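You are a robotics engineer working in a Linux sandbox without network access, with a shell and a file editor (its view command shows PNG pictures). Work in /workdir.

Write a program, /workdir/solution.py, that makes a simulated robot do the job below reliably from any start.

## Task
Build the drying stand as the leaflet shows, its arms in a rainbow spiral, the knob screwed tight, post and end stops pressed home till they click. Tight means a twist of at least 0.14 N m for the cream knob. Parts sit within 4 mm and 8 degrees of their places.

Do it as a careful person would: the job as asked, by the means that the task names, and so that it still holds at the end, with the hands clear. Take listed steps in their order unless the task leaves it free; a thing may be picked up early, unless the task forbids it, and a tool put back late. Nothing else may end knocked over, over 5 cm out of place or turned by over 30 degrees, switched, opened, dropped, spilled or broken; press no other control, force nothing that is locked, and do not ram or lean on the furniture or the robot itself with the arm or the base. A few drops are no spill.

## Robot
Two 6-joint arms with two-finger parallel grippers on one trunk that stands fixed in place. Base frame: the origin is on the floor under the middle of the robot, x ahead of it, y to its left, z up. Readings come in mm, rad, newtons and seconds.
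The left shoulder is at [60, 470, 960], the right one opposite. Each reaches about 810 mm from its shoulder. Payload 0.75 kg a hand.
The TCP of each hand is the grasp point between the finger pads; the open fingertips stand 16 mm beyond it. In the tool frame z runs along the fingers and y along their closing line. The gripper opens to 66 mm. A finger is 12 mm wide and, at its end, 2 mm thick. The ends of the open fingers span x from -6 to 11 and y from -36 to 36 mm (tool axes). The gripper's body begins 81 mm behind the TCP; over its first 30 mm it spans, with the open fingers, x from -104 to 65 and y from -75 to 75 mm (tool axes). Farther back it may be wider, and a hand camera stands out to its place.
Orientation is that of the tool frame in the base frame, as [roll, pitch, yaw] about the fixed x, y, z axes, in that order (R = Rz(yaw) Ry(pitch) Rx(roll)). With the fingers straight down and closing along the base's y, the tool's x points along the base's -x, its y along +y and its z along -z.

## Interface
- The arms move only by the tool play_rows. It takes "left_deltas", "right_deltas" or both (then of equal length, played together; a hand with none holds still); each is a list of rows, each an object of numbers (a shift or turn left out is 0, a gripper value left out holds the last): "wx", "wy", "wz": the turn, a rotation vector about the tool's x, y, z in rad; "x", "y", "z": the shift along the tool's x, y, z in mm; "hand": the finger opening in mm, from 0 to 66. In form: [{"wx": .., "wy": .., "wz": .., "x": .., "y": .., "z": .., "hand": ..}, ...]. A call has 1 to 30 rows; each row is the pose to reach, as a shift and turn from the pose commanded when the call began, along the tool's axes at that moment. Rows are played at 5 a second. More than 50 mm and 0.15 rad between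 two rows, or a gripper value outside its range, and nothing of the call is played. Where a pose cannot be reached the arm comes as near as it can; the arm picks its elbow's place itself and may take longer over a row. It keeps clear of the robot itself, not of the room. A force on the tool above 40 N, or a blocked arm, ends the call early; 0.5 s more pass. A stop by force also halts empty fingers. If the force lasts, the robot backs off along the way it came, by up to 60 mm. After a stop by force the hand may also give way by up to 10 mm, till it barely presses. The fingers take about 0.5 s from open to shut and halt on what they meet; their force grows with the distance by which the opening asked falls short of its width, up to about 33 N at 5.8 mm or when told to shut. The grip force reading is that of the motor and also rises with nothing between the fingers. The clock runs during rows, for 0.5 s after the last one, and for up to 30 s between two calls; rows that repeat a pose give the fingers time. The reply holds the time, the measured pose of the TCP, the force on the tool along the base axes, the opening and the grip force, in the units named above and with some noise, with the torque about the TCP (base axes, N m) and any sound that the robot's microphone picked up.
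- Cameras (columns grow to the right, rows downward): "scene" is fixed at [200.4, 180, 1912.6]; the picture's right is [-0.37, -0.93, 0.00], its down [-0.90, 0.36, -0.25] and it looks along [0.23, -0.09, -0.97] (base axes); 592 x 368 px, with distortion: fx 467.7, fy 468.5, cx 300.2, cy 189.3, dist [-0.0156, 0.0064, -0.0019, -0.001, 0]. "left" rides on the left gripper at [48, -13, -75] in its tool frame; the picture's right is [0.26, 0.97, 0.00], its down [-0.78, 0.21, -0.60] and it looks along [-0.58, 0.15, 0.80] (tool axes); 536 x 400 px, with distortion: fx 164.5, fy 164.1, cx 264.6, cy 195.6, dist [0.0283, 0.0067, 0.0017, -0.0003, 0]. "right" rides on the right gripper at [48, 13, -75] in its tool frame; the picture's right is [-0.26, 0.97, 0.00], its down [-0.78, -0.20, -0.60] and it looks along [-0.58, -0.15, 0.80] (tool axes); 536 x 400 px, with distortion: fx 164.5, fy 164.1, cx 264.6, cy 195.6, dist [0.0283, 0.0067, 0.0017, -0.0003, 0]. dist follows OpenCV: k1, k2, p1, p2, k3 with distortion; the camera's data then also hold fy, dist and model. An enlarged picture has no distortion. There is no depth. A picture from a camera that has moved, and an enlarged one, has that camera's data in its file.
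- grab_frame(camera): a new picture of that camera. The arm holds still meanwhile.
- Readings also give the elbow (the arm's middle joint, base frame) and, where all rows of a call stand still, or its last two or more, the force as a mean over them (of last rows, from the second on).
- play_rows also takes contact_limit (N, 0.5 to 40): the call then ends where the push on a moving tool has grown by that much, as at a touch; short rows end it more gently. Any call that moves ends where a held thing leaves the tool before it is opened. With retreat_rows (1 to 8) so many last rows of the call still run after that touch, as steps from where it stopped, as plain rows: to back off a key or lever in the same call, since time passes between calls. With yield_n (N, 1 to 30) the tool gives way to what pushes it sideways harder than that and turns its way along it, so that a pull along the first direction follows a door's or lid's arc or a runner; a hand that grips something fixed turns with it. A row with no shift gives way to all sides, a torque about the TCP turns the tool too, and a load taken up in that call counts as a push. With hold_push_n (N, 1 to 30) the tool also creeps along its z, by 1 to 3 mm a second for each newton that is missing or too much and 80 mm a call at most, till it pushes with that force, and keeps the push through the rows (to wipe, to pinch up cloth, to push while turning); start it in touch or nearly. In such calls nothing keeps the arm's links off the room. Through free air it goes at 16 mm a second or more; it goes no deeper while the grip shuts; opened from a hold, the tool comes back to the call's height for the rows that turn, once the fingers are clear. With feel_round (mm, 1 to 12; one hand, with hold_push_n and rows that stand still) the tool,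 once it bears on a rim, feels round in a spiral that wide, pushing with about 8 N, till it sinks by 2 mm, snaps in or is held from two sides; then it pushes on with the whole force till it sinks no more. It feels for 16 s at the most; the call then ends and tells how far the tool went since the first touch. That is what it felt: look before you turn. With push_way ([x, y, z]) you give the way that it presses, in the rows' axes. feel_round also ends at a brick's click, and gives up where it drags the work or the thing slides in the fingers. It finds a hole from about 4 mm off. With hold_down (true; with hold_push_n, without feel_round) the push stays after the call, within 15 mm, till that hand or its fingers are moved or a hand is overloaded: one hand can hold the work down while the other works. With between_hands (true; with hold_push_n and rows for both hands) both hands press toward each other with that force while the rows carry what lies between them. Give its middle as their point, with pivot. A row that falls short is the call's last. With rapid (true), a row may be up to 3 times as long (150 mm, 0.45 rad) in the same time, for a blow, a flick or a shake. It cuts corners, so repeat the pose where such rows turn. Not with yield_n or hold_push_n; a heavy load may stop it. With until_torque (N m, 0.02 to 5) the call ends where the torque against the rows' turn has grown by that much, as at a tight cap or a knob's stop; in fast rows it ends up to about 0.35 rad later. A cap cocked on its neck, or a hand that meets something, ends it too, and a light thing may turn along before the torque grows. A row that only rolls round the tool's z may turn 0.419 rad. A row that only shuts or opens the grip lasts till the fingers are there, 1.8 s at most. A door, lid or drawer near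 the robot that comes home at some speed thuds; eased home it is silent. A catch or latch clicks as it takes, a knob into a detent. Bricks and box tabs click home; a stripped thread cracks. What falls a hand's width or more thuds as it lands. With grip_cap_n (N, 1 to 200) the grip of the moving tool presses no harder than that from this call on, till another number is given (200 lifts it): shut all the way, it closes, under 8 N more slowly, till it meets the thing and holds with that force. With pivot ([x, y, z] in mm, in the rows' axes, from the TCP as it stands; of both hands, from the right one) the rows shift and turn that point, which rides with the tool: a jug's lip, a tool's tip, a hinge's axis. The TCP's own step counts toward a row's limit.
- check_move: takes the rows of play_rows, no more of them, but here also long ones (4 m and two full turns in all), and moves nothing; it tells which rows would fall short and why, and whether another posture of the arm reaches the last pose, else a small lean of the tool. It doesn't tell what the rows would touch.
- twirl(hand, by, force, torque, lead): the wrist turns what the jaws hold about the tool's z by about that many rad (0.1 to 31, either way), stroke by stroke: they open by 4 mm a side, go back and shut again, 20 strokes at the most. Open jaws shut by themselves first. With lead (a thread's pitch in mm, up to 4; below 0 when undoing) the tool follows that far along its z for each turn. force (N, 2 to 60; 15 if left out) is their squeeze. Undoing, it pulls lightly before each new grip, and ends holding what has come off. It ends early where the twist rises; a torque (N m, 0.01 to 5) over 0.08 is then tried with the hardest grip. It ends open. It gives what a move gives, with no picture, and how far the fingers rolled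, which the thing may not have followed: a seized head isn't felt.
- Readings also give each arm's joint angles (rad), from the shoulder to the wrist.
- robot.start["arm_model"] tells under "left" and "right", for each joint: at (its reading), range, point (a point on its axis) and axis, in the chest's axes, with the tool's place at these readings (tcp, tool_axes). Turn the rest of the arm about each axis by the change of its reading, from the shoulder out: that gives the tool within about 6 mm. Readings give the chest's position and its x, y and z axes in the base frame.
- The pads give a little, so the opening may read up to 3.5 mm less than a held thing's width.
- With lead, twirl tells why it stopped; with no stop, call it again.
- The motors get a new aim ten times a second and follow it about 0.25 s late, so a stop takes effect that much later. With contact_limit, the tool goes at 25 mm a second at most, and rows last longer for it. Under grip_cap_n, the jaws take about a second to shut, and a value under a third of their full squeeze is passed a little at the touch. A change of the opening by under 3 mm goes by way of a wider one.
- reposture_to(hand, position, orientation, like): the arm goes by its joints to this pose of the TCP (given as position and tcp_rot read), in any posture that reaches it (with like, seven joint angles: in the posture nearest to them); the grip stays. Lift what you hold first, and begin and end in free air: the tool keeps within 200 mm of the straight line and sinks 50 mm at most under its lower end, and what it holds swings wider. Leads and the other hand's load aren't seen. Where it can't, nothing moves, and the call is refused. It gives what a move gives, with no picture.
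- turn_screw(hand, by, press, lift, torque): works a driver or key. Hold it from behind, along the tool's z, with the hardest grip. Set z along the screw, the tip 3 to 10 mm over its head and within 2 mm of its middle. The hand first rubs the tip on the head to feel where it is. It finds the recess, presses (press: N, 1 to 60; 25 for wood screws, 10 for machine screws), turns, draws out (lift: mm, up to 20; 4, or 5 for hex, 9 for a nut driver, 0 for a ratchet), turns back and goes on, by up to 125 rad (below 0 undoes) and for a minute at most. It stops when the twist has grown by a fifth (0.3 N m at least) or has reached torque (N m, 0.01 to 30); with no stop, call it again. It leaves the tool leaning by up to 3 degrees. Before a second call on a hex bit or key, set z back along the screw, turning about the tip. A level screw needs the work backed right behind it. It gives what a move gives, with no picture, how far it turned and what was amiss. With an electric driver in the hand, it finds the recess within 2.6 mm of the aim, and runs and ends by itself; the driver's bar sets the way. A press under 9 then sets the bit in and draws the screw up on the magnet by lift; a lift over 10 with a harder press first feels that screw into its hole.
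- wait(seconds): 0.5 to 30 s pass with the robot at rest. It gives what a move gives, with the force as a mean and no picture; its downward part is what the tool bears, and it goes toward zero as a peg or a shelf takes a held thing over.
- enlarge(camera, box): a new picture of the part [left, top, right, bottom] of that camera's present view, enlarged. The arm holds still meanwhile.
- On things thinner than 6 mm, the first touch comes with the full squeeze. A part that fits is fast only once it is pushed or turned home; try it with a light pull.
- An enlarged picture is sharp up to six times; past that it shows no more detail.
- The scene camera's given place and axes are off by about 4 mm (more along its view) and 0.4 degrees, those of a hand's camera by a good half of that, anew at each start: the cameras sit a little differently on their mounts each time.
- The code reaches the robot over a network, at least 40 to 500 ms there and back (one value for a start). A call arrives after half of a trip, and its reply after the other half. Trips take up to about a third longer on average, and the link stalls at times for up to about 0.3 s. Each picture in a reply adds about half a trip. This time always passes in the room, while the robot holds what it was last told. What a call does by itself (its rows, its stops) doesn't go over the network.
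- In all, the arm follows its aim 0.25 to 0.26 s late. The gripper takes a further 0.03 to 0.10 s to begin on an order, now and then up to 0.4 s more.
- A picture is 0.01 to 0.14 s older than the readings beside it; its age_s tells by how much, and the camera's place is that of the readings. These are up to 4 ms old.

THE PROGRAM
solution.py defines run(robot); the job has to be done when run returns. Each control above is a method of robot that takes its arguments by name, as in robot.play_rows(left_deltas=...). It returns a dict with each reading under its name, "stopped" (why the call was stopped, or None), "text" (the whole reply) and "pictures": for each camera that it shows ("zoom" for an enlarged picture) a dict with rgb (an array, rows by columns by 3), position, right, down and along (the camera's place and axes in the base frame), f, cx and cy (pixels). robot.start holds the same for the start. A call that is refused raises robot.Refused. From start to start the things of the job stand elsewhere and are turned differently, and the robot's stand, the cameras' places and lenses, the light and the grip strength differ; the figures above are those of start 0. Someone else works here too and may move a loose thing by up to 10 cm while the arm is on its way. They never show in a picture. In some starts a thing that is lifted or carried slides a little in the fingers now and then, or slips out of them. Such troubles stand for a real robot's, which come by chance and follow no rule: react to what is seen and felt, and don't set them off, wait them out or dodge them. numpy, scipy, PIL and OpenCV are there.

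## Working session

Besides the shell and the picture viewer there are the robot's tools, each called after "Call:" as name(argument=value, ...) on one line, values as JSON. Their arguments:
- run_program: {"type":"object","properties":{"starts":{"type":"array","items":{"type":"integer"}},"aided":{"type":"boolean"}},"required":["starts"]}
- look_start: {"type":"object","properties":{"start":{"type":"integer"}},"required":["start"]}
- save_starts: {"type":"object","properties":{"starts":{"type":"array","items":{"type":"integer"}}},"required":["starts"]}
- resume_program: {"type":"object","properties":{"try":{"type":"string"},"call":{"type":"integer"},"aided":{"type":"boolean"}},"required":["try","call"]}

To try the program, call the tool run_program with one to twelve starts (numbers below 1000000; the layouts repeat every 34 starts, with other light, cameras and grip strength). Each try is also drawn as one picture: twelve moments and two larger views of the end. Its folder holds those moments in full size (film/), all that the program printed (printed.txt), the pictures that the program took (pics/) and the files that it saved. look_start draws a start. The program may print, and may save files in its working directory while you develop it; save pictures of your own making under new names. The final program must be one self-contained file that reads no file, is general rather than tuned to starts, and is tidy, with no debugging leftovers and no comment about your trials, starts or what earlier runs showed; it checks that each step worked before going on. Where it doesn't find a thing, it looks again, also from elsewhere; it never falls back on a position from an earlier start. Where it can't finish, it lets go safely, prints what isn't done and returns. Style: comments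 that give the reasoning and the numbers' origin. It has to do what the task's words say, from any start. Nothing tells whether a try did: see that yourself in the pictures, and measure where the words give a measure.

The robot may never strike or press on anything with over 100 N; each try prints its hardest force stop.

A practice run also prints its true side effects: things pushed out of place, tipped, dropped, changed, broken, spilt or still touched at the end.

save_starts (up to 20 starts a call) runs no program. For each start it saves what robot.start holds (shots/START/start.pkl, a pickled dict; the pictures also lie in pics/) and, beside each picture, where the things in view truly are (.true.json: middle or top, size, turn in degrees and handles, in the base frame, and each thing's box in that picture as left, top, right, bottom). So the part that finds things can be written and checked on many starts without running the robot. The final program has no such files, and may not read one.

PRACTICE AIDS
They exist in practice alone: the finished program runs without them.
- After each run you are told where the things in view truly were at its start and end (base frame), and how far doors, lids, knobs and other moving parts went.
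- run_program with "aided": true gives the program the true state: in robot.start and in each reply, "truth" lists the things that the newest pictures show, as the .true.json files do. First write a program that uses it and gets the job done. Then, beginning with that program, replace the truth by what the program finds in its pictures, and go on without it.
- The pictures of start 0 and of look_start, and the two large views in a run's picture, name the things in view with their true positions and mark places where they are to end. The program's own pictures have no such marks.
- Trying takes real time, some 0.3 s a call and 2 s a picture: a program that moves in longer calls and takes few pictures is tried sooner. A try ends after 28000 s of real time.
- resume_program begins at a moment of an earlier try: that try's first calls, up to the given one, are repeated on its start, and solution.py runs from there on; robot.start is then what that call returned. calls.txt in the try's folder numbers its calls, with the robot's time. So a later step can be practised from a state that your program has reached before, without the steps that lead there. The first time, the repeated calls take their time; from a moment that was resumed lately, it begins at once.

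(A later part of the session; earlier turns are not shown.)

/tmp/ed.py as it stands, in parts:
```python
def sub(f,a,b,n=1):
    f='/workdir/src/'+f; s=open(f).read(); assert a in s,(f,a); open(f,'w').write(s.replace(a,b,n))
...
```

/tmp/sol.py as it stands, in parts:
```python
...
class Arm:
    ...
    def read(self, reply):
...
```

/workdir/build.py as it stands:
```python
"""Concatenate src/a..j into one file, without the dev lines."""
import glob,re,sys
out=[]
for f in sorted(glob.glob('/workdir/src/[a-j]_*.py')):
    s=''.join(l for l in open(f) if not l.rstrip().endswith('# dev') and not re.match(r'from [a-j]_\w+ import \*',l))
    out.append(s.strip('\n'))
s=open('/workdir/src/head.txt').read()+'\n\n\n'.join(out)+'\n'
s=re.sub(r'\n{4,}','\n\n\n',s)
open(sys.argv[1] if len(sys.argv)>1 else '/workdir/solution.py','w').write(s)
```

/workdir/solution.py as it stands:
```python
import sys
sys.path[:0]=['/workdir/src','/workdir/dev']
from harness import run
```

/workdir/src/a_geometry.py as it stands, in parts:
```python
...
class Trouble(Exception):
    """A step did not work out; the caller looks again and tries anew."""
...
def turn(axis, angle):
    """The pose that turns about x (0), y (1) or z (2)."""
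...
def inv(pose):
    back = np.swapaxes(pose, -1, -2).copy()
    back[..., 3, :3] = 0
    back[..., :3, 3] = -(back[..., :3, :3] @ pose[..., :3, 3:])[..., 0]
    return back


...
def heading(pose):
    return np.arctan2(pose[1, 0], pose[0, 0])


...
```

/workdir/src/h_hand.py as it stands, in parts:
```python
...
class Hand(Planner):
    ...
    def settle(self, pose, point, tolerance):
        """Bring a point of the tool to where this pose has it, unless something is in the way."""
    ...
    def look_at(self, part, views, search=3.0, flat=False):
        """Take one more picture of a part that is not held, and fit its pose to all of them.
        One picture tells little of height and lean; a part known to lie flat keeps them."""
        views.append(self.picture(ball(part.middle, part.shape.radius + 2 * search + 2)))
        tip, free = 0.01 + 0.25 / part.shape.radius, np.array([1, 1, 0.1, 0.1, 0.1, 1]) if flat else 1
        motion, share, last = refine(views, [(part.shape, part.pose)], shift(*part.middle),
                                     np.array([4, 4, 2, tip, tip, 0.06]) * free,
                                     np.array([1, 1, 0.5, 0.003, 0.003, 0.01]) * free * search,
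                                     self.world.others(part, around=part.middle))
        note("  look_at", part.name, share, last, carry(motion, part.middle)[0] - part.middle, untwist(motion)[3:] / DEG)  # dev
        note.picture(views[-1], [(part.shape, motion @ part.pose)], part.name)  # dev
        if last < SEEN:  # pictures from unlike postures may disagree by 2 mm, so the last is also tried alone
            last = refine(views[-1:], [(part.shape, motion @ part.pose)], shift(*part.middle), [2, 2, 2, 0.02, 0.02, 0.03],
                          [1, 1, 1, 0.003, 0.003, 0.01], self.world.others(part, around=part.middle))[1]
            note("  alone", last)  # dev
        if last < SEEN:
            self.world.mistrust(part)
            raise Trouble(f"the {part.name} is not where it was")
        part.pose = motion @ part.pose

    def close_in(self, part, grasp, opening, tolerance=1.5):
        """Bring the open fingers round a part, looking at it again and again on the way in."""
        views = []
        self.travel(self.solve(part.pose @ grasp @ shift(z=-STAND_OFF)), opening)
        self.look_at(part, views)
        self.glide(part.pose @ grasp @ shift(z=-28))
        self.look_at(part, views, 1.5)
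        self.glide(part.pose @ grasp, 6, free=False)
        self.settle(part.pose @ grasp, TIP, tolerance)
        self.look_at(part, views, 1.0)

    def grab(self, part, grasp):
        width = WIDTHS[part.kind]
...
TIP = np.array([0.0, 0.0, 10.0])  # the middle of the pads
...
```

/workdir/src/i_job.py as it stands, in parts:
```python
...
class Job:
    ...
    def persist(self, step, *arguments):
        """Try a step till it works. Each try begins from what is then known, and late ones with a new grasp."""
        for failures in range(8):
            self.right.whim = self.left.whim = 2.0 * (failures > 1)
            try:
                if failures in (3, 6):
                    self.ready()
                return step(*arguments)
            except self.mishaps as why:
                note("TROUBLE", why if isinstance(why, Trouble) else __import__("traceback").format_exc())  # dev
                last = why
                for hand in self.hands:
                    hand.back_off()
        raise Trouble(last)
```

```bash
cd /workdir; awk '$1>=284 && $1<=300' runs/071_start37/log.txt | cut -c1-140; echo; awk '$1>=272 && $1<=282' runs/071_start48/log.txt | cut -c1-140; echo;  awk '$1>=176 && $1<=198' runs/071_start56/log.txt | grep -v move| cut -c1-140; echo; awk '$1>=608 && $1<=622' runs/071_start56/log.txt | grep -v move| cut -c1-140; for a in "35 155 160" "37 141 146" "38 355 360" "56 330 334"; do set -- $a; echo; awk -v a=$2 -v b=$3 '$1>=a && $1<=b' runs/071_start$1/log.txt | grep -v move | cut -c1-140; done
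```

```text
 286    move right 5 [0.3 1.1 -10.3 7.2 9.0 -10.9] bias [1.8 -2.4 5.0 -5.3 -3.1 3.5] [4.2 -0.1 -2.3]
 287   look_at dish 0.92 0.92 [1.9 -0.2 1.4] [0.0 -0.2 1.2]
 287   seated [-0.9 -1.7 1.4 -0.2 0.1 1.2]
 287 STEP sleeve
 287 fetch sleeve None ('left', np.float64(7.4))
 288    move right 17 [-5.2 6.9 7.4 1.9 -7.6 -6.6] bias [1.9 -2.0 0.9 -2.5 0.6 -0.8] [4.2 -0.6 1.6]
 289    move left 25 [6.2 13.8 -10.4 16.8 1.8 -12.1] bias [0.0 -0.2 -0.4 -6.1 0.2 3.5] [-4.0 3.2 2.9]
 290   look_at sleeve 0.80 0.80 [0.9 0.3 0.9] [-0.1 -0.6 1.3]
 291    move left 5 [-5.6 -1.6 6.6 27.4 1.4 -23.2] bias [2.5 5.3 -4.5 0.7 0.9 -1.3] [-6.5 5.0 3.1]
 292   look_at sleeve 0.61 0.66 [0.6 -0.3 -0.5] [0.4 0.2 -9.4]
 292 TROUBLE a pose is out of reach
 293    move left 5 [-0.8 -2.7 -11.9 -23.6 5.5 24.8] bias [0.3 4.6 -1.9 11.6 1.5 -10.6] [5.1 -5.2 -3.5]
 293 fetch sleeve None ('left', np.float64(7.4))
 294    move left 8 [-0.4 0.9 -1.2 -0.4 -0.7 -3.5] bias [-0.0 3.6 -6.6 2.2 3.7 -0.7] [-4.7 2.5 2.6]
 295   look_at sleeve 0.79 0.79 [-1.2 -1.0 0.6] [-0.6 -0.0 -0.4]
 296    move left 4 [1.1 1.7 2.8 -7.7 -5.1 6.2] bias [-0.2 3.6 -7.1 2.0 3.7 -2.1] [-6.3 3.3 3.2]
 297   look_at sleeve 0.62 0.64 [-0.0 -0.2 -0.2] [0.1 -0.0 -10.3]
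 297 TROUBLE a pose is out of reach
 298    move left 6 [-0.6 -12.1 1.9 14.7 2.6 -21.9] bias [0.3 4.2 -6.0 -1.1 1.7 0.4] [7.0 -4.7 -3.6]
 298 fetch sleeve None ('left', np.float64(12.2))
 299    move left 6 [0.4 0.8 4.2 0.7 -1.9 3.3] bias [-0.0 -0.6 -5.2 4.8 2.7 -8.4] [1.1 -0.4 1.5]
 300   look_at sleeve 0.78 0.78 [0.1 1.7 -0.9] [0.3 0.3 0.6]

 273    move left 6 [-2.7 -4.4 3.7 -2.3 2.5 4.0] bias [1.3 -3.5 -2.2 3.7 -3.1 -1.8] [5.2 -6.4 -3.0]
 274   look_at sleeve 0.87 0.87 [2.0 -1.4 -0.4] [0.0 -0.2 3.4]
 274 fetch sleeve 2.46 None
 275    move left 25 [3.0 10.6 1.6 -6.6 0.1 3.2] bias [0.2 -5.3 -0.8 3.7 -2.1 -0.2] [3.9 0.7 2.0]
 276    move right 27 [-4.8 -4.1 -6.2 -0.1 -0.3 -8.4] bias [-4.2 2.0 -0.8 3.3 0.5 -5.1] [-2.5 -4.5 3.0]
 277   look_at sleeve 0.86 0.86 [0.7 0.7 0.0] [-0.0 -0.3 2.9]
 278    move right 4 [3.4 -4.6 6.2 -16.4 -2.8 13.5] bias [-6.1 0.4 -3.3 3.2 0.4 -8.4] [-3.0 -4.6 2.6]
 279   look_at sleeve 0.54 0.48 [0.8 0.4 -0.2] [-0.2 0.4 21.4]
 279 TROUBLE a pose is out of reach
 280    move right 6 [3.8 -11.9 7.0 -7.2 0.2 16.9] bias [-4.7 -1.4 -0.8 -3.4 -0.7 -8.4] [4.3 5.4 -4.1]
 280 fetch sleeve 2.44 None
 281    move right 3 [-0.3 5.9 -1.0 -11.1 0.6 8.9] bias [-3.2 -6.2 2.0 -3.4 -0.6 -1.7] [-2.4 -5.7 2.0]
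 282   look_at sleeve 0.87 0.87 [-1.2 -0.1 -0.2] [0.0 -0.3 0.5]

 177   hold post 0.76 [0.4 -0.3 0.4 0.2 0.1 0.2] 15.20
 178   base 0.67 0.59 [-0.8 0.5 -0.6] [-0.1 -0.1 -0.4]
 179    enter [0.1 -0.8 4.0] [-0.6 0.7 -0.8] [2.1 -0.1 0.3]
 180    enter [1.1 -0.9 3.5] [-0.6 0.6 -1.6] [-2.5 1.4 0.6]
 181    enter [1.0 -0.2 2.2] [-0.3 0.1 -0.9] [0.2 0.1 0.2]
 182    enter [0.4 -0.1 1.6] [-0.9 0.4 -0.5] [3.6 -2.1 -4.6]
 183    enter [0.5 0.2 0.9] [-0.1 0.1 -0.7] [-4.4 3.2 0.4]
 184    enter [0.1 0.7 -1.5] [0.0 -0.2 -0.2] [-3.9 3.4 0.9]
 185    enter [0.5 0.0 -2.5] [-0.6 -0.3 -1.4] [-4.0 3.0 0.0]
 186    enter [0.5 -0.1 -2.7] [-0.9 0.5 -3.2] [-3.9 1.9 2.8]
 187    enter [0.3 -0.2 -3.1] [-1.0 0.5 -5.0] [-7.1 0.2 5.0]
 188 TROUBLE the post doesn't go in
 190 CHECKPOINT post held clock 262.20 real 524
 190   lookout [0.0 0.0 12.0]
 190   lookout [-34.6 20.0 12.0]
 192   hold post 0.79 [0.0 -0.0 -0.2 -0.0 -0.2 -0.2] 15.20
 193   base 0.83 0.83 [-1.1 -0.2 -0.2] [-0.1 -0.1 0.1]
 195   hold post 0.77 [-0.8 -0.0 -0.3 0.1 0.2 0.2] 15.20
 196   base 0.58 0.21 [-1.3 -0.3 0.0] [-0.1 -0.1 -0.1]
 196 TROUBLE the seat of the post is not where it was

 609   look_at collar 0.83 0.83 [0.1 -0.1 -0.5] [-0.1 -0.2 0.3]
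 611   look_at collar 0.60 0.54 [-0.8 -0.5 3.3] [-0.6 1.8 -2.3]
 612    settle [-0.5 -0.5 -0.7] [-4.2 -4.5 1.3]
 613   look_at collar 0.68 0.80 [0.8 0.5 -3.3] [0.4 -1.8 0.7]
 614   closed 0.00
 615 TROUBLE the fingers missed the collar
 616 fetch collar 0.04 None
 618   look_at collar 0.82 0.82 [-0.4 0.4 -0.6] [0.2 -0.1 -2.0]
 620   look_at collar 0.59 0.52 [0.1 0.4 -1.4] [1.5 0.4 -6.4]
 621    settle [-0.4 -0.4 -2.0] [1.2 1.9 1.0]
 622    settle [0.8 1.3 2.2] [-3.0 -4.0 1.8]

 155    drag [-60.1 -249.7 0.3] -0.08 [3.2 11.1 -0.3] 31.00 5.20
 159   look_at foot 0.36 0.36 [0.9 2.5 -2.7] [3.6 -5.8 5.2]
 159   alone 0.40
 159 TROUBLE the foot is not where it was

 141    drag [-40.5 -297.5 0.6] 14.24 [2.1 9.7 -5.4] 30.90 5.10
 145   look_at foot 0.38 0.38 [-0.9 -0.7 -0.6] [5.8 -3.8 0.5]
 145   alone 0.39
 145 TROUBLE the foot is not where it was

 356   look_at orange 0.69 0.69 [0.6 -1.0 0.2] [-0.1 0.2 -0.1]
 356 fetch orange 0.85 None
 359   look_at orange 0.05 0.05 [0.8 -2.1 -2.0] [-1.6 0.3 -1.0]
 359   alone 0.05
 359 TROUBLE the orange is not where it was

 331   look_at sleeve 0.73 0.73 [-1.5 0.5 -1.1] [0.1 -0.4 2.3]
 331   seated [1.2 -0.6 -1.1 -0.0 0.4 2.3]
 331 STEP red
 331 fetch red None ('right', np.float64(0.4))
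 333   look_at red 0.14 0.14 [-1.5 0.4 6.5] [0.9 -0.5 -3.4]
 333   alone 0.15
 333 TROUBLE the red is not where it was
```

```bash
cd /workdir; cat src/head.txt; python3 build.py /tmp/sol.py; python3 - <<'EOF'
import tokenize,ast
src=open('/tmp/sol.py').read()
for t in tokenize.generate_tokens(open('/tmp/sol.py').readline):
    if t.type==tokenize.COMMENT and t.start[0]<760: print(t.start[0],t.string[:150])
EOF
grep -n "print(" /tmp/sol.py; grep -n -i "start [0-9]\|trial\|runs\b\|tried\|debug" /tmp/sol.py | cut -c1-160
```

```text
"""Builds the drying stand: foot, post, dish, sleeve, six arms in a rainbow spiral, collar, knob, six stops.

The hands' cameras find the parts by fitting their outlines to the edges in the pictures; the same
fit tells how far the arms' readings are off. The foot is slid to a place that the right hand can
work all round, and that hand builds the stand. The left hand passes over what lies out of its reach.
Each step is checked by eye, ear or touch, and tried anew from what is then seen if it has failed.
"""
27 # ------------------------------------------------------------------ poses
28 # A pose is a 4 x 4 matrix (mm). These helpers also take stacks of poses.
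87 # -------------------------------------------------------------------- arms
88 # Link lengths and joint ranges are those of robot.start["arm_model"]. The left arm counts
89 # three of its joints the other way round; here both are counted like the right one.
93 # Kept some degrees inside the ranges. The wrist stays bent: straight, it has no sideways motion.
96 # A joint rests behind its aim by its friction, and below it by its sag for each 300 mm of
97 # lever that the hand's weight has on it (rad; the aim less the reading, moving either way).
100 # The motors' torque for each radian of lag (N mm), from the force readings beside that lag.
102 # Spread of what the readings miss: joint zeros, the base's place and tilt, the camera's
103 # mount, and the links' bending under the hand's weight.
173 # The pose is given more finely than the joint angles are.
276 # ------------------------------------------------------------------ shapes
283 # point, tangent, the normals of both faces, hollow or not
308 # few on long edges, so that the ends count too
400 # A finger from its tip up, 1 mm larger than it is: the tool's z, its x from and to, its thickness.
418 # The kit, measured in enlarged pictures (mm). Each origin is the middle of the underside.
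478 # places in that room where parts were found: there the fingers may go
484 # ---------------------------------------------------- pictures and edge fits
498 # what rides on the tool and hides things
564 # An edge that runs another way also changes the picture along the expected one.
568 # grain gives slopes up to 5
615 # The band in which edges count narrows from round to round, down to 0.7 pixels.
644 # ------------------------------------------------------- finding the parts
645 # The leaflet's order of the arms, bottom first, with their hues in degrees.
647 # mm a pixel in top views
657 # Projected at every fourth cell, and filled in between.
668 # mm a pixel
740 # The readings are off by up to 6 degrees, which is some 40 mm on the table for either picture.
2370:            print(f"Giving up: {why}.")
2373:        print(f"Not done: {'; '.join(undone)}." if undone else "The drying stand is built.")
6:Each step is checked by eye, ear or touch, and tried anew from what is then seen if it has failed.
320:        """A round body or a hexagon with a flat facing x. The profile (radius, height) runs
323:        runs = np.diff(profile, axis=0)
324:        normals = np.c_[runs[:, 1], -runs[:, 0]] / np.linalg.norm(runs, axis=1)[:, None]
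339:                hollow = runs[i - 1, 0] * runs[i, 1] < runs[i - 1, 1] * runs[i, 0]
342:        for i in np.nonzero(runs[:, 1] > 1.3)[0]:
564:            # An edge that runs another way also changes the picture along the expected one.
1145:        """Chance costs for so many choices, lest a step that has failed be tried the same way again."""
1473:        if last < SEEN:  # pictures from unlike postures may disagree by 2 mm, so the last is also tried alone
1716:            tried, weights = (spots[first, None] @ turns).reshape(-1, 4, 4), np.repeat(costs[first], len(turns))
1718:                plan = hand.plan(part, tried, LIFT, cost=weights, seating=False)
1722:                    best = hand, plan, tried, weights
1724:                weights[np.linalg.norm(tried[:, :3, 3] - plan[2][:3, 3], axis=1) < 10] = np.inf
1949:        self.running = []  # torques felt while the knob runs freely: the wrist's own friction
```

```bash
cd /workdir; grep -n -A2 "^def heading" src/a_geometry.py; cat > /tmp/e.py <<'EOF'
from ed import *
sub('h_hand.py','''            raise Trouble(f"the {part.name} is not where it was")
        part.pose = motion @ part.pose
''','''            raise Trouble(f"the {part.name} is not where it was")
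        # No picture tells a round part's turn about its axis, and the grasp would go round with it.
        spin = heading(inv(part.pose) @ motion @ part.pose) * (part.kind not in ("foot", "post", "arm"))
        part.pose = motion @ part.pose @ turn(2, -spin)
''')
sub('h_hand.py','''        self.look_at(part, views, 1.0)
''','''        self.look_at(part, views, 1.0)
        self.settle(part.pose @ grasp, TIP, tolerance + 1)
''')
sub('i_job.py','''                last = why
''','''                print(f"Setback: {why}.")
                last = why
''')
EOF
PYTHONPATH=/tmp python3 /tmp/e.py; python3 build.py; python3 /tmp/names.py solution.py | grep -v "undefined top\|unused local"; cp -r src /tmp/src_c13b; cp solution.py /tmp/solution_c13b.py; sed -n 1,26p solution.py; python3 - <<'EOF'
import tokenize
for t in tokenize.generate_tokens(open('/workdir/solution.py').readline):
    if t.type==tokenize.COMMENT and 760<t.start[0]<1060: print(t.start[0],t.string[:150])
EOF
```

```text
65:def heading(pose):
66-    return np.arctan2(pose[1, 0], pose[0, 0])
67-
unused globals ['run']
unused methods []
unread attrs set()
longest 134
"""Builds the drying stand: foot, post, dish, sleeve, six arms in a rainbow spiral, collar, knob, six stops.

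The hands' cameras find the parts by fitting their outlines to the edges in the pictures; the same
fit tells how far the arms' readings are off. The foot is slid to a place that the right hand can
work all round, and that hand builds the stand. The left hand passes over what lies out of its reach.
Each step is checked by eye, ear or touch, and tried anew from what is then seen if it has failed.
"""
import contextlib
import functools
import itertools
import re

import cv2
import numpy as np
from scipy.spatial import ConvexHull
from scipy.spatial.distance import cdist
from scipy.spatial.transform import Rotation

DEG = np.pi / 180
UP = np.array([0.0, 0.0, 1.0])


class Trouble(Exception):
    """A step did not work out; the caller looks again and tries anew."""


796 # ------------------------------------------------------ what lies where
798 # The ways a thing may lie: its pose over the floor, the height of its clearest outline from
799 # above, and the headings to try (degrees: step and range). The first way is the usual one.
814 # share of a part's outline that must lie on edges for it to be found
815 # and for it to count as being where it was expected; anything else gives about 0.2
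821 # or "loose", "held", "fitted"
822 # of an arm, as it was seen
839 # in full, or rounding errors would grow from fit to fit
888 # kind and place of finds that came to nothing
936 # Before the mat is known the arms' errors are too, so that heights and tilts mean little.
944 # only across the mat's edge may a part lean
946 # its two ends differ by the stud alone
1005 # either end will do as its top; the nearer is easier
1053 # ---------------------------------------------------------------- planning
```

Call:
run_program(starts=[34,36,39,40,42,43,45,46,47,49,50,51])

```text
start 34: the program ran to its end; ended at 1469 s after 1043 calls; force stops 0; side effects: none; picture: runs/073_start34/film.png
truly, at the start (base frame, mm): cream stand foot middle [545.0, 40.0, 756.0], turned -90.0 degrees; white drip dish middle [549.0, 419.0, 745.0], turned 91.0 degrees; white sleeve middle [566.0, 222.0, 766.0], turned -96.0 degrees; red stand arm middle [445.0, -230.0, 747.0], turned -90.0 degrees; orange stand arm middle [371.0, 400.0, 747.0], turned 90.0 degrees; yellow stand arm middle [510.0, -230.0, 747.0], turned -90.0 degrees; green stand arm middle [458.0, 178.0, 747.0], turned -179.0 degrees; blue stand arm middle [374.0, -164.0, 747.0], turned -86.0 degrees; purple stand arm middle [445.0, 310.0, 747.0], turned 90.0 degrees; steel collar middle [581.0, -85.0, 740.0], turned -52.0 degrees; steel post middle [380.0, 33.0, 755.0], turned 176.0 degrees; white end stop middle [585.0, -160.0, 746.0], turned -90.0 degrees; white end stop middle [585.0, -210.0, 746.0], turned -90.0 degrees; white end stop middle [585.0, -260.0, 746.0], turned -90.0 degrees; white end stop middle [645.0, -160.0, 746.0], turned -90.0 degrees; white end stop middle [645.0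, -210.0, 746.0], turned -90.0 degrees
truly, at the end (base frame, mm): cream stand foot middle [469.0, -507.0, 750.0], turned -89.0 degrees; white drip dish middle [469.0, -506.0, 779.0], turned 17.0 degrees; white sleeve middle [470.0, -507.0, 803.0], turned -138.0 degrees; red stand arm middle [515.0, -477.0, 844.0], turned 33.0 degrees; orange stand arm middle [465.0, -452.0, 861.0], turned 94.0 degrees; yellow stand arm middle [420.0, -483.0, 879.0], turned 154.0 degrees; green stand arm middle [423.0, -537.0, 897.0], turned -147.0 degrees; blue stand arm middle [470.0, -562.0, 914.0], turned -89.0 degrees; purple stand arm middle [517.0, -535.0, 932.0], turned -30.0 degrees; steel collar middle [469.0, -508.0, 946.0], turned -92.0 degrees; steel post middle [469.0, -507.0, 853.0], turned 92.0 degrees; white end stop middle [461.0, -392.0, 873.0], turned -119.0 degrees; white end stop middle [471.0, -622.0, 924.0], turned -131.0 degrees; white end stop middle [366.0, -456.0, 891.0], turned -103.0 degrees; white end stop middle [372.0, -570.0, 908.0], turned -155.0 degrees; white end stop middle [569.0, -565.0, 941.0], turned -132.0 degrees
Setback: the purple is not where it was.
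The drying stand is built.

start 36: the program ran to its end; ended at 1539 s after 1016 calls; force stops 0; side effects: none; picture: runs/073_start36/film.png
truly, at the start (base frame, mm): cream stand foot middle [423.0, 65.0, 756.0], turned 1.0 degrees; white drip dish middle [515.0, 425.0, 745.0], turned -90.0 degrees; white sleeve middle [346.0, 179.0, 766.0], turned 167.0 degrees; red stand arm middle [345.0, -180.0, 747.0], turned -90.0 degrees; orange stand arm middle [251.0, 343.0, 747.0], turned -88.0 degrees; yellow stand arm middle [410.0, -180.0, 747.0], turned -90.0 degrees; green stand arm middle [435.0, 284.0, 747.0], turned -81.0 degrees; blue stand arm middle [280.0, -180.0, 747.0], turned -90.0 degrees; purple stand arm middle [364.0, 429.0, 747.0], turned 20.0 degrees; steel collar middle [353.0, -310.0, 740.0], turned -152.0 degrees; steel post middle [280.0, 83.0, 755.0], turned 176.0 degrees; white end stop middle [485.0, -110.0, 746.0], turned -90.0 degrees; white end stop middle [485.0, -160.0, 746.0], turned -90.0 degrees; white end stop middle [485.0, -210.0, 746.0], turned -90.0 degrees; white end stop middle [545.0, -110.0, 746.0], turned -90.0 degrees; white end stop middle [545.0, -160.0, 746.0], turned -90.0 degrees
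truly, at the end (base frame, mm): cream stand foot middle [452.0, -501.0, 750.0], turned 34.0 degrees; white drip dish middle [453.0, -502.0, 779.0], turned 82.0 degrees; white sleeve middle [453.0, -501.0, 803.0], turned 145.0 degrees; red stand arm middle [497.0, -470.0, 844.0], turned 35.0 degrees; orange stand arm middle [446.0, -447.0, 861.0], turned 96.0 degrees; yellow stand arm middle [402.0, -479.0, 879.0], turned 156.0 degrees; green stand arm middle [407.0, -533.0, 897.0], turned -145.0 degrees; blue stand arm middle [456.0, -556.0, 915.0], turned -86.0 degrees; purple stand arm middle [501.0, -527.0, 933.0], turned -27.0 degrees; steel collar middle [452.0, -501.0, 945.0], turned -176.0 degrees; white end stop middle [440.0, -387.0, 873.0], turned -120.0 degrees; white end stop middle [358.0, -568.0, 909.0], turned -140.0 degrees; white end stop middle [460.0, -616.0, 926.0], turned -167.0 degrees; white end stop middle [546.0, -435.0, 856.0], turned -163.0 degrees; white end stop middle [347.0, -455.0, 891.0], turned -116.0 degrees; cream knob middle [452.0, -501.0, 961.0], turned -142.0 degrees
Setback: the green is not where it was.
The drying stand is built.

start 39: the program ran to its end; ended at 1657 s after 1076 calls; force stops 0; side effects: none; picture: runs/073_start39/film.png
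truly, at the start (base frame, mm): cream stand foot middle [475.0, 58.0, 756.0], turned 138.0 degrees; white drip dish middle [583.0, 420.0, 745.0], turned -113.0 degrees; white sleeve middle [309.0, 196.0, 766.0], turned 26.0 degrees; red stand arm middle [395.0, -230.0, 747.0], turned -90.0 degrees; orange stand arm middle [330.0, 310.0, 747.0], turned 90.0 degrees; yellow stand arm middle [460.0, -230.0, 747.0], turned -90.0 degrees; green stand arm middle [468.0, 350.0, 747.0], turned 89.0 degrees; blue stand arm middle [330.0, -230.0, 747.0], turned -90.0 degrees; purple stand arm middle [381.0, 256.0, 747.0], turned 88.0 degrees; steel collar middle [591.0, -280.0, 740.0], turned 88.0 degrees; steel post middle [330.0, 33.0, 755.0], turned 177.0 degrees; white end stop middle [536.0, -134.0, 746.0], turned 60.0 degrees; white end stop middle [535.0, -210.0, 746.0], turned -90.0 degrees; white end stop middle [535.0, -260.0, 746.0], turned -90.0 degrees; white end stop middle [595.0, -160.0, 746.0], turned -90.0 degrees; white end stop middle [595.0, -210.0, 746.0], turned -90.0 degrees
truly, at the end (base frame, mm): cream stand foot middle [417.0, -585.0, 750.0], turned -178.0 degrees; white drip dish middle [417.0, -585.0, 779.0], turned -14.0 degrees; white sleeve middle [418.0, -585.0, 803.0], turned 6.0 degrees; red stand arm middle [444.0, -537.0, 844.0], turned 61.0 degrees; orange stand arm middle [389.0, -538.0, 861.0], turned 121.0 degrees; yellow stand arm middle [362.0, -587.0, 879.0], turned -178.0 degrees; green stand arm middle [391.0, -634.0, 897.0], turned -119.0 degrees; blue stand arm middle [446.0, -632.0, 915.0], turned -59.0 degrees; purple stand arm middle [473.0, -585.0, 933.0], turned 0.0 degrees; steel collar middle [417.0, -584.0,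 945.0], turned 35.0 degrees; white end stop middle [357.0, -487.0, 873.0], turned 32.0 degrees; white end stop middle [302.0, -590.0, 892.0], turned -147.0 degrees; white end stop middle [362.0, -686.0, 909.0], turned -150.0 degrees; white end stop middle [473.0, -485.0, 856.0], turned -116.0 degrees; cream knob middle [417.0, -585.0, 961.0], turned 69.0 degrees; yellow sock middle [505.0, 594.0, 755.0], its own corners (two of the hem, then the upper outer ends) [[527.0, 622.0, 737.0], [498.0, 546.0, 738.0], [511.0, 547.0, 746.0], [449.0, 569.0, 752.0]], the middle of its top edge [502.0, 620.0, 762.0], 31% lying open
Setback: the seat of the post is not where it was.
Setback: the seat of the post is not where it was.
Setback: the blue slipped from the fingers.
Setback: the red arm's stop sits on top of its peg.
The drying stand is built.

start 40: the program ran to its end; ended at 1633 s after 1056 calls; force stops 0; side effects: none; picture: runs/073_start40/film.png
truly, at the start (base frame, mm): cream stand foot middle [526.0, 80.0, 756.0], turned 105.0 degrees; white drip dish middle [582.0, 406.0, 745.0], turned -84.0 degrees; white sleeve middle [346.0, 274.0, 766.0], turned -20.0 degrees; red stand arm middle [345.0, -180.0, 747.0], turned -90.0 degrees; orange stand arm middle [280.0, 360.0, 747.0], turned 90.0 degrees; yellow stand arm middle [410.0, -180.0, 747.0], turned -90.0 degrees; green stand arm middle [450.0, 221.0, 747.0], turned 6.0 degrees; blue stand arm middle [253.0, -196.0, 747.0], turned -69.0 degrees; purple stand arm middle [343.0, 392.0, 747.0], turned 81.0 degrees; steel collar middle [317.0, -50.0, 740.0], turned 110.0 degrees; steel post middle [280.0, 83.0, 755.0], turned 177.0 degrees; white end stop middle [485.0, -110.0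, 746.0], turned -90.0 degrees; white end stop middle [485.0, -160.0, 746.0], turned -90.0 degrees; white end stop middle [485.0, -210.0, 746.0], turned -90.0 degrees; white end stop middle [545.0, -110.0, 746.0], turned -90.0 degrees; white end stop middle [545.0, -160.0, 746.0], turned -90.0 degrees
truly, at the end (base frame, mm): cream stand foot middle [467.0, -513.0, 750.0], turned 97.0 degrees; white drip dish middle [466.0, -514.0, 779.0], turned 112.0 degrees; white sleeve middle [467.0, -513.0, 803.0], turned -57.0 degrees; red stand arm middle [517.0, -535.0, 844.0], turned -23.0 degrees; orange stand arm middle [510.0, -479.0, 862.0], turned 38.0 degrees; yellow stand arm middle [458.0, -459.0, 879.0], turned 99.0 degrees; green stand arm middle [416.0, -492.0, 897.0], turned 157.0 degrees; blue stand arm middle [422.0, -546.0, 914.0], turned -143.0 degrees; purple stand arm middle [471.0, -568.0, 932.0], turned -85.0 degrees; white end stop middle [449.0, -400.0, 891.0], turned -126.0 degrees; white end stop middle [374.0, -582.0, 923.0], turned -145.0 degrees; white end stop middle [360.0, -469.0, 908.0], turned -125.0 degrees; white end stop middle [557.0, -442.0, 874.0], turned -128.0 degrees; white end stop middle [476.0, -629.0, 942.0], turned 133.0 degrees; cream knob middle [467.0, -513.0, 962.0], turned 136.0 degrees; yellow sock middle [455.0, 644.0, 755.0], its own corners (two of the hem, then the upper outer ends) [[477.0, 672.0, 737.0], [448.0, 596.0, 738.0], [461.0, 597.0, 746.0], [399.0, 619.0, 752.0]], the middle of its top edge [452.0, 670.0, 762.0], 31% lying open
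Setback: the orange sticks on its way down.
Setback: the yellow sticks on its way down.
Setback: the fingers missed the yellow.
The drying stand is built.

start 42: the program ran to its end; ended at 1470 s after 1023 calls; force stops 0; side effects: none; picture: runs/073_start42/film.png
truly, at the start (base frame, mm): cream stand foot middle [419.0, 133.0, 756.0], turned -66.0 degrees; white drip dish middle [507.0, 477.0, 745.0], turned -82.0 degrees; white sleeve middle [634.0, 364.0, 760.0], turned 90.0 degrees; red stand arm middle [345.0, -180.0, 747.0], turned -90.0 degrees; orange stand arm middle [280.0, 360.0, 747.0], turned 90.0 degrees; yellow stand arm middle [410.0, -180.0, 747.0], turned -90.0 degrees; green stand arm middle [410.0, 360.0, 747.0], turned 90.0 degrees; blue stand arm middle [270.0, -157.0, 747.0], turned -84.0 degrees; purple stand arm middle [345.0, 360.0, 747.0], turned 90.0 degrees; steel collar middle [582.0, 26.0, 740.0], turned 175.0 degrees; steel post middle [280.0, 83.0, 755.0], turned 177.0 degrees; white end stop middle [485.0, -110.0, 746.0], turned -90.0 degrees; white end stop middle [485.0, -160.0, 746.0], turned -90.0 degrees; white end stop middle [485.0, -210.0, 746.0], turned -90.0 degrees; white end stop middle [545.0, -110.0, 746.0], turned -90.0 degrees; white end stop middle [545.0, -160.0, 746.0], turned -90.0 degrees
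truly, at the end (base frame, mm): cream stand foot middle [466.0, -486.0, 750.0], turned -49.0 degrees; white drip dish middle [465.0, -487.0, 779.0], turned 110.0 degrees; white sleeve middle [467.0, -487.0, 803.0], turned 70.0 degrees; red stand arm middle [520.0, -477.0, 844.0], turned 10.0 degrees; orange stand arm middle [484.0, -435.0, 861.0], turned 71.0 degrees; yellow stand arm middle [429.0, -445.0, 879.0], turned 131.0 degrees; green stand arm middle [412.0, -497.0, 897.0], turned -168.0 degrees; blue stand arm middle [447.0, -539.0, 915.0], turned -110.0 degrees; purple stand arm middle [501.0, -529.0, 933.0], turned -50.0 degrees; steel collar middle [466.0, -486.0, 945.0], turned 68.0 degrees; white end stop middle [353.0, -510.0, 909.0], turned -108.0 degrees; white end stop middle [503.0, -378.0, 873.0], turned -83.0 degrees; white end stop middle [389.0, -400.0, 891.0], turned -108.0 degrees; cream knob middle [466.0, -486.0, 961.0], turned -129.0 degrees; yellow sock middle [455.0, 644.0, 755.0], its own corners (two of the hem, then the upper outer ends) [[477.0, 672.0, 737.0], [448.0, 596.0, 738.0], [461.0, 597.0, 746.0], [399.0, 619.0, 752.0]], the middle of its top edge [452.0, 670.0, 762.0], 31% lying open; blue sock tray middle [460.0, 675.0, 750.0], turned 90.0 degrees
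Setback: the seat of the post is not where it was.
The drying stand is built.

start 43: the program ran to its end; ended at 1601 s after 1036 calls; force stops 0; side effects: none; picture: runs/073_start43/film.png
truly, at the start (base frame, mm): cream stand foot middle [551.0, 118.0, 756.0], turned 177.0 degrees; white drip dish middle [622.0, 430.0, 745.0], turned -22.0 degrees; white sleeve middle [623.0, -30.0, 766.0], turned -73.0 degrees; red stand arm middle [395.0, -180.0, 747.0], turned -90.0 degrees; orange stand arm middle [299.0, 388.0, 747.0], turned 103.0 degrees; yellow stand arm middle [326.0, -239.0, 747.0], turned -91.0 degrees; green stand arm middle [460.0, 360.0, 747.0], turned 90.0 degrees; blue stand arm middle [337.0, -75.0, 747.0], turned 175.0 degrees; purple stand arm middle [340.0, 264.0, 747.0], turned -159.0 degrees; steel collar middle [588.0, -262.0, 740.0], turned 81.0 degrees; steel post middle [330.0, 83.0, 755.0], turned 177.0 degrees; white end stop middle [517.0, -51.0, 746.0], turned -100.0 degrees; white end stop middle [535.0, -160.0, 746.0], turned -90.0 degrees; white end stop middle [535.0, -210.0, 746.0], turned -90.0 degrees; white end stop middle [595.0, -110.0, 746.0], turned -90.0 degrees; white end stop middle [595.0, -160.0, 746.0], turned -90.0 degrees
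truly, at the end (base frame, mm): cream stand foot middle [459.0, -486.0, 750.0], turned -172.0 degrees; white drip dish middle [459.0, -485.0, 779.0], turned 22.0 degrees; white sleeve middle [459.0, -485.0, 803.0], turned 108.0 degrees; red stand arm middle [513.0, -478.0, 844.0], turned 8.0 degrees; orange stand arm middle [479.0, -434.0, 861.0], turned 68.0 degrees; yellow stand arm middle [424.0, -443.0, 879.0], turned 129.0 degrees; green stand arm middle [405.0, -494.0, 897.0], turned -172.0 degrees; blue stand arm middle [438.0, -537.0, 915.0], turned -113.0 degrees; purple stand arm middle [491.0, -530.0, 933.0], turned -54.0 degrees; steel collar middle [460.0, -485.0, 945.0], turned 53.0 degrees; white end stop middle [345.0, -502.0, 909.0], turned -115.0 degrees; white end stop middle [526.0, -579.0, 945.0], turned -129.0 degrees; white end stop middle [573.0, -470.0, 856.0], turned -170.0 degrees; white end stop middle [501.0, -379.0, 873.0], turned -125.0 degrees; white end stop middle [387.0, -396.0, 891.0], turned 30.0 degrees; cream knob middle [459.0, -486.0, 961.0], turned -41.0 degrees
Setback: the foot is not where it was.
The drying stand is built.

start 45: the program ran to its end; ended at 1562 s after 1033 calls; force stops 0; side effects: none; picture: runs/073_start45/film.png
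truly, at the start (base frame, mm): cream stand foot middle [498.0, 4.0, 756.0], turned -178.0 degrees; white drip dish middle [600.0, 226.0, 745.0], turned 2.0 degrees; white sleeve middle [602.0, -2.0, 766.0], turned -157.0 degrees; red stand arm middle [395.0, -280.0, 747.0], turned -90.0 degrees; orange stand arm middle [329.0, 271.0, 747.0], turned -20.0 degrees; yellow stand arm middle [460.0, -280.0, 747.0], turned -90.0 degrees; green stand arm middle [460.0, 260.0, 747.0], turned 90.0 degrees; blue stand arm middle [332.0, -252.0, 747.0], turned -104.0 degrees; purple stand arm middle [406.0, 151.0, 747.0], turned -2.0 degrees; steel collar middle [408.0, -445.0, 739.0], turned -60.0 degrees; steel post middle [330.0, -17.0, 755.0], turned 176.0 degrees; white end stop middle [537.0, -178.0, 746.0], turned 40.0 degrees; white end stop middle [535.0, -260.0, 746.0], turned -90.0 degrees; white end stop middle [506.0, -351.0, 746.0], turned 14.0 degrees; white end stop middle [595.0, -210.0, 746.0], turned -90.0 degrees; white end stop middle [595.0, -260.0, 746.0], turned -90.0 degrees
truly, at the end (base frame, mm): cream stand foot middle [438.0, -632.0, 750.0], turned -127.0 degrees; white drip dish middle [437.0, -631.0, 779.0], turned -128.0 degrees; orange stand arm middle [415.0, -582.0, 862.0], turned 114.0 degrees; yellow stand arm middle [383.0, -626.0, 879.0], turned 174.0 degrees; green stand arm middle [405.0, -676.0, 897.0], turned -127.0 degrees; purple stand arm middle [492.0, -640.0, 933.0], turned -8.0 degrees; white end stop middle [323.0, -621.0, 891.0], turned -20.0 degrees; white end stop middle [552.0, -649.0, 943.0], turned -143.0 degrees; white end stop middle [391.0, -527.0, 874.0], turned -17.0 degrees; cream knob middle [438.0, -632.0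, 961.0], turned -33.0 degrees; yellow sock middle [505.0, 544.0, 755.0], its own corners (two of the hem, then the upper outer ends) [[527.0, 572.0, 737.0], [498.0, 496.0, 738.0], [511.0, 497.0, 746.0], [449.0, 519.0, 752.0]], the middle of its top edge [502.0, 570.0, 762.0], 31% lying open; yellow sock middle [511.0, 621.0, 753.0], its own corners (two of the hem, then the upper outer ends) [[581.0, 625.0, 740.0], [487.0, 651.0, 756.0], [493.0, 614.0, 736.0], [488.0, 574.0, 738.0]], the middle of its top edge [544.0, 612.0, 767.0], 32% lying open; blue sock tray middle [510.0, 575.0, 750.0], turned 90.0 degrees
The drying stand is built.

start 46: the program ran to its end; ended at 1997 s after 1007 calls; force stops 0; side effects: none; picture: runs/073_start46/film.png
truly, at the start (base frame, mm): cream stand foot middle [537.0, 4.0, 756.0], turned 161.0 degrees; white drip dish middle [601.0, 433.0, 745.0], turned -63.0 degrees; white sleeve middle [392.0, 261.0, 766.0], turned 16.0 degrees; red stand arm middle [395.0, -180.0, 747.0], turned -90.0 degrees; orange stand arm middle [330.0, 360.0, 747.0], turned 90.0 degrees; yellow stand arm middle [460.0, -180.0, 747.0], turned -90.0 degrees; green stand arm middle [443.0, 462.0, 747.0], turned 178.0 degrees; blue stand arm middle [286.0, -222.0, 747.0], turned 83.0 degrees; purple stand arm middle [395.0, 360.0, 747.0], turned 90.0 degrees; steel collar middle [500.0, -347.0, 739.0], turned 146.0 degrees; steel post middle [330.0, 83.0, 755.0], turned 176.0 degrees; white end stop middle [535.0, -110.0, 746.0], turned -90.0 degrees; white end stop middle [535.0, -160.0, 746.0], turned -90.0 degrees; white end stop middle [535.0, -210.0, 746.0], turned -90.0 degrees; white end stop middle [595.0, -110.0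, 746.0], turned -90.0 degrees; white end stop middle [595.0, -160.0, 746.0], turned -90.0 degrees
truly, at the end (base frame, mm): cream stand foot middle [436.0, -536.0, 750.0], turned -177.0 degrees; white drip dish middle [435.0, -536.0, 779.0], turned 55.0 degrees; white sleeve middle [437.0, -535.0, 803.0], turned 173.0 degrees; red stand arm middle [491.0, -533.0, 844.0], turned 3.0 degrees; orange stand arm middle [461.0, -487.0, 862.0], turned 63.0 degrees; yellow stand arm middle [405.0, -490.0, 879.0], turned 124.0 degrees; green stand arm middle [381.0, -539.0, 896.0], turned -177.0 degrees; blue stand arm middle [410.0, -584.0, 914.0], turned -118.0 degrees; purple stand arm middle [464.0, -583.0, 933.0], turned -59.0 degrees; steel collar middle [435.0, -536.0, 946.0], turned 93.0 degrees; white end stop middle [551.0, -530.0, 856.0], turned -136.0 degrees; white end stop middle [321.0, -542.0, 907.0], turned -132.0 degrees; white end stop middle [372.0, -440.0, 891.0], turned -161.0 degrees; white end stop middle [488.0, -433.0, 874.0], turned -114.0 degrees; white end stop middle [494.0, -635.0, 944.0], turned 150.0 degrees; cream knob middle [436.0, -536.0, 962.0], turned 133.0 degrees
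Setback: the orange is not where it was.
The drying stand is built.

start 47: the program ran to its end; ended at 1799 s after 1013 calls; force stops 0; side effects: none; picture: runs/073_start47/film.png
truly, at the start (base frame, mm): cream stand foot middle [490.0, -66.0, 756.0], turned -86.0 degrees; white drip dish middle [645.0, 328.0, 745.0], turned 41.0 degrees; white sleeve middle [434.0, 142.0, 766.0], turned -26.0 degrees; red stand arm middle [445.0, -330.0, 747.0], turned -90.0 degrees; orange stand arm middle [380.0, 210.0, 747.0], turned 90.0 degrees; yellow stand arm middle [510.0, -330.0, 747.0], turned -90.0 degrees; green stand arm middle [510.0, 210.0, 747.0], turned 90.0 degrees; blue stand arm middle [380.0, -330.0, 747.0], turned -90.0 degrees; purple stand arm middle [436.0, 274.0, 747.0], turned 85.0 degrees; steel collar middle [502.0, -180.0, 740.0], turned -162.0 degrees; steel post middle [380.0, -67.0, 755.0], turned 176.0 degrees; white end stop middle [592.0, -239.0, 746.0], turned -162.0 degrees; white end stop middle [585.0, -310.0, 746.0], turned -90.0 degrees; white end stop middle [585.0, -360.0, 746.0], turned -90.0 degrees; white end stop middle [645.0, -260.0, 746.0], turned -90.0 degrees; white end stop middle [645.0, -310.0, 746.0], turned -90.0 degrees
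truly, at the end (base frame, mm): cream stand foot middle [449.0, -608.0, 750.0], turned -93.0 degrees; white drip dish middle [449.0, -608.0, 779.0], turned -178.0 degrees; red stand arm middle [495.0, -638.0, 844.0], turned -33.0 degrees; orange stand arm middle [498.0, -583.0, 862.0], turned 27.0 degrees; yellow stand arm middle [451.0, -553.0, 879.0], turned 88.0 degrees; green stand arm middle [403.0, -579.0, 897.0], turned 147.0 degrees; blue stand arm middle [400.0, -633.0, 915.0], turned -153.0 degrees; purple stand arm middle [444.0, -663.0, 933.0], turned -95.0 degrees; steel collar middle [450.0, -608.0, 945.0], turned 121.0 degrees; white end stop middle [452.0, -493.0, 892.0], turned 171.0 degrees; white end stop middle [347.0, -660.0, 926.0], turned -131.0 degrees; white end stop middle [438.0, -723.0, 945.0], turned -138.0 degrees; white end stop middle [352.0, -546.0, 909.0], turned -138.0 degrees; white end stop middle [551.0, -556.0, 874.0], turned -107.0 degrees; white end stop middle [545.0, -671.0, 856.0], turned -108.0 degrees; cream knob middle [449.0, -608.0, 961.0], turned -121.0 degrees
The drying stand is built.

start 49: the program ran to its end; ended at 1471 s after 1022 calls; force stops 0; side effects: none; picture: runs/073_start49/film.png
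truly, at the start (base frame, mm): cream stand foot middle [519.0, -93.0, 756.0], turned 19.0 degrees; white drip dish middle [625.0, 291.0, 745.0], turned -161.0 degrees; white sleeve middle [520.0, 210.0, 766.0], turned 58.0 degrees; red stand arm middle [395.0, -280.0, 747.0], turned -90.0 degrees; orange stand arm middle [364.0, 378.0, 747.0], turned 86.0 degrees; yellow stand arm middle [460.0, -280.0, 747.0], turned -90.0 degrees; green stand arm middle [443.0, 284.0, 747.0], turned 75.0 degrees; blue stand arm middle [330.0, -280.0, 747.0], turned -90.0 degrees; purple stand arm middle [391.0, 143.0, 747.0], turned -171.0 degrees; steel collar middle [277.0, -169.0, 739.0], turned 163.0 degrees; steel post middle [330.0, -17.0, 755.0], turned 176.0 degrees; white end stop middle [535.0, -210.0, 746.0], turned -90.0 degrees; white end stop middle [535.0, -260.0, 746.0], turned -90.0 degrees; white end stop middle [535.0, -310.0, 746.0], turned -90.0 degrees; white end stop middle [595.0, -210.0, 746.0], turned -90.0 degrees; white end stop middle [595.0, -260.0, 746.0], turned -90.0 degrees
truly, at the end (base frame, mm): cream stand foot middle [457.0, -580.0, 750.0], turned -7.0 degrees; white drip dish middle [457.0, -581.0, 779.0], turned -156.0 degrees; white sleeve middle [458.0, -580.0, 803.0], turned 61.0 degrees; red stand arm middle [511.0, -587.0, 844.0], turned -7.0 degrees; orange stand arm middle [489.0, -535.0, 862.0], turned 54.0 degrees; yellow stand arm middle [434.0, -530.0, 879.0], turned 115.0 degrees; green stand arm middle [402.0, -575.0, 897.0], turned 174.0 degrees; blue stand arm middle [424.0, -624.0, 914.0], turned -126.0 degrees; purple stand arm middle [478.0, -631.0, 932.0], turned -67.0 degrees; steel collar middle [456.0, -581.0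, 946.0], turned 134.0 degrees; steel post middle [457.0, -580.0, 853.0], turned 54.0 degrees; white end stop middle [500.0, -687.0, 942.0], turned -144.0 degrees; white end stop middle [409.0, -475.0, 891.0], turned -153.0 degrees; white end stop middle [571.0, -594.0, 856.0], turned -100.0 degrees; white end stop middle [342.0, -569.0, 908.0], turned -141.0 degrees; white end stop middle [524.0, -487.0, 874.0], turned 65.0 degrees
The drying stand is built.

start 50: the program ran to its end; ended at 1476 s after 1041 calls; force stops 0; side effects: none; picture: runs/073_start50/film.png
truly, at the start (base frame, mm): cream stand foot middle [570.0, 66.0, 756.0], turned -32.0 degrees; white drip dish middle [572.0, 347.0, 745.0], turned 158.0 degrees; white sleeve middle [382.0, 132.0, 766.0], turned 60.0 degrees; red stand arm middle [395.0, -280.0, 747.0], turned -90.0 degrees; orange stand arm middle [303.0, 315.0, 747.0], turned 76.0 degrees; yellow stand arm middle [460.0, -280.0, 747.0], turned -90.0 degrees; green stand arm middle [460.0, 260.0, 747.0], turned 90.0 degrees; blue stand arm middle [284.0, -324.0, 747.0], turned -95.0 degrees; purple stand arm middle [395.0, 260.0, 747.0], turned 90.0 degrees; steel collar middle [517.0, -125.0, 740.0], turned -152.0 degrees; steel post middle [330.0, -17.0, 755.0], turned 177.0 degrees; white end stop middle [524.0, -190.0, 746.0], turned 148.0 degrees; white end stop middle [535.0, -260.0, 746.0], turned -90.0 degrees; white end stop middle [535.0, -310.0, 746.0], turned -90.0 degrees; white end stop middle [595.0, -210.0, 746.0], turned -90.0 degrees; white end stop middle [595.0, -260.0, 746.0], turned -90.0 degrees
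truly, at the end (base frame, mm): cream stand foot middle [457.0, -558.0, 750.0], turned -4.0 degrees; white drip dish middle [458.0, -558.0, 779.0], turned -102.0 degrees; white sleeve middle [458.0, -558.0, 803.0], turned -87.0 degrees; red stand arm middle [485.0, -511.0, 844.0], turned 59.0 degrees; orange stand arm middle [429.0, -511.0, 861.0], turned 121.0 degrees; yellow stand arm middle [402.0, -559.0, 879.0], turned -179.0 degrees; green stand arm middle [431.0, -607.0, 897.0], turned -118.0 degrees; blue stand arm middle [486.0, -605.0, 914.0], turned -58.0 degrees; purple stand arm middle [512.0, -558.0, 933.0], turned 0.0 degrees; steel collar middle [458.0, -558.0, 946.0], turned 151.0 degrees; white end stop middle [573.0, -559.0, 943.0], turned 94.0 degrees; white end stop middle [398.0, -460.0, 873.0], turned -103.0 degrees; white end stop middle [518.0, -656.0, 924.0], turned -148.0 degrees; white end stop middle [342.0, -561.0, 891.0], turned -120.0 degrees; white end stop middle [516.0, -459.0, 856.0], turned -100.0 degrees; cream knob middle [457.0, -558.0, 962.0], turned 59.0 degrees
The drying stand is built.

start 51: the program ran to its end; ended at 1630 s after 988 calls; force stops 0; side effects: none; picture: runs/073_start51/film.png
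truly, at the start (base frame, mm): cream stand foot middle [540.0, -44.0, 756.0], turned 19.0 degrees; white drip dish middle [630.0, 341.0, 745.0], turned -69.0 degrees; white sleeve middle [456.0, 89.0, 766.0], turned -80.0 degrees; red stand arm middle [395.0, -280.0, 747.0], turned -90.0 degrees; orange stand arm middle [346.0, 246.0, 747.0], turned -94.0 degrees; yellow stand arm middle [460.0, -280.0, 747.0], turned -90.0 degrees; green stand arm middle [460.0, 260.0, 747.0], turned 90.0 degrees; blue stand arm middle [330.0, -280.0, 747.0], turned -90.0 degrees; purple stand arm middle [395.0, 260.0, 747.0], turned 90.0 degrees; steel collar middle [409.0, -384.0, 740.0], turned -133.0 degrees; steel post middle [330.0, -17.0, 755.0], turned 176.0 degrees; white end stop middle [535.0, -210.0, 746.0], turned -90.0 degrees; white end stop middle [535.0, -260.0, 746.0], turned -90.0 degrees; white end stop middle [535.0, -310.0, 746.0], turned -90.0 degrees; white end stop middle [595.0, -210.0, 746.0], turned -90.0 degrees; white end stop middle [595.0, -260.0, 746.0], turned -90.0 degrees
truly, at the end (base frame, mm): cream stand foot middle [440.0, -606.0, 750.0], turned 75.0 degrees; white drip dish middle [440.0, -606.0, 779.0], turned 61.0 degrees; white sleeve middle [440.0, -605.0, 803.0], turned 143.0 degrees; red stand arm middle [453.0, -552.0, 844.0], turned 76.0 degrees; orange stand arm middle [400.0, -567.0, 861.0], turned 136.0 degrees; yellow stand arm middle [387.0, -621.0, 879.0], turned -163.0 degrees; green stand arm middle [426.0, -659.0, 897.0], turned -104.0 degrees; blue stand arm middle [479.0, -644.0, 915.0], turned -44.0 degrees; purple stand arm middle [493.0, -591.0, 933.0], turned 16.0 degrees; steel collar middle [439.0, -605.0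, 945.0], turned -173.0 degrees; white end stop middle [356.0, -526.0, 873.0], turned -138.0 degrees; white end stop middle [551.0, -575.0, 945.0], turned -124.0 degrees; white end stop middle [329.0, -638.0, 891.0], turned -136.0 degrees; white end stop middle [467.0, -494.0, 856.0], turned 119.0 degrees; yellow sock middle [505.0, 544.0, 755.0], its own corners (two of the hem, then the upper outer ends) [[527.0, 572.0, 737.0], [498.0, 496.0, 738.0], [511.0, 497.0, 746.0], [449.0, 519.0, 752.0]], the middle of its top edge [502.0, 570.0, 762.0], 31% lying open; yellow sock middle [511.0, 621.0, 753.0], its own corners (two of the hem, then the upper outer ends) [[581.0, 625.0, 740.0], [487.0, 651.0, 756.0], [493.0, 614.0, 736.0], [488.0, 574.0, 738.0]], the middle of its top edge [544.0, 612.0, 767.0], 32% lying open
The drying stand is built.
```

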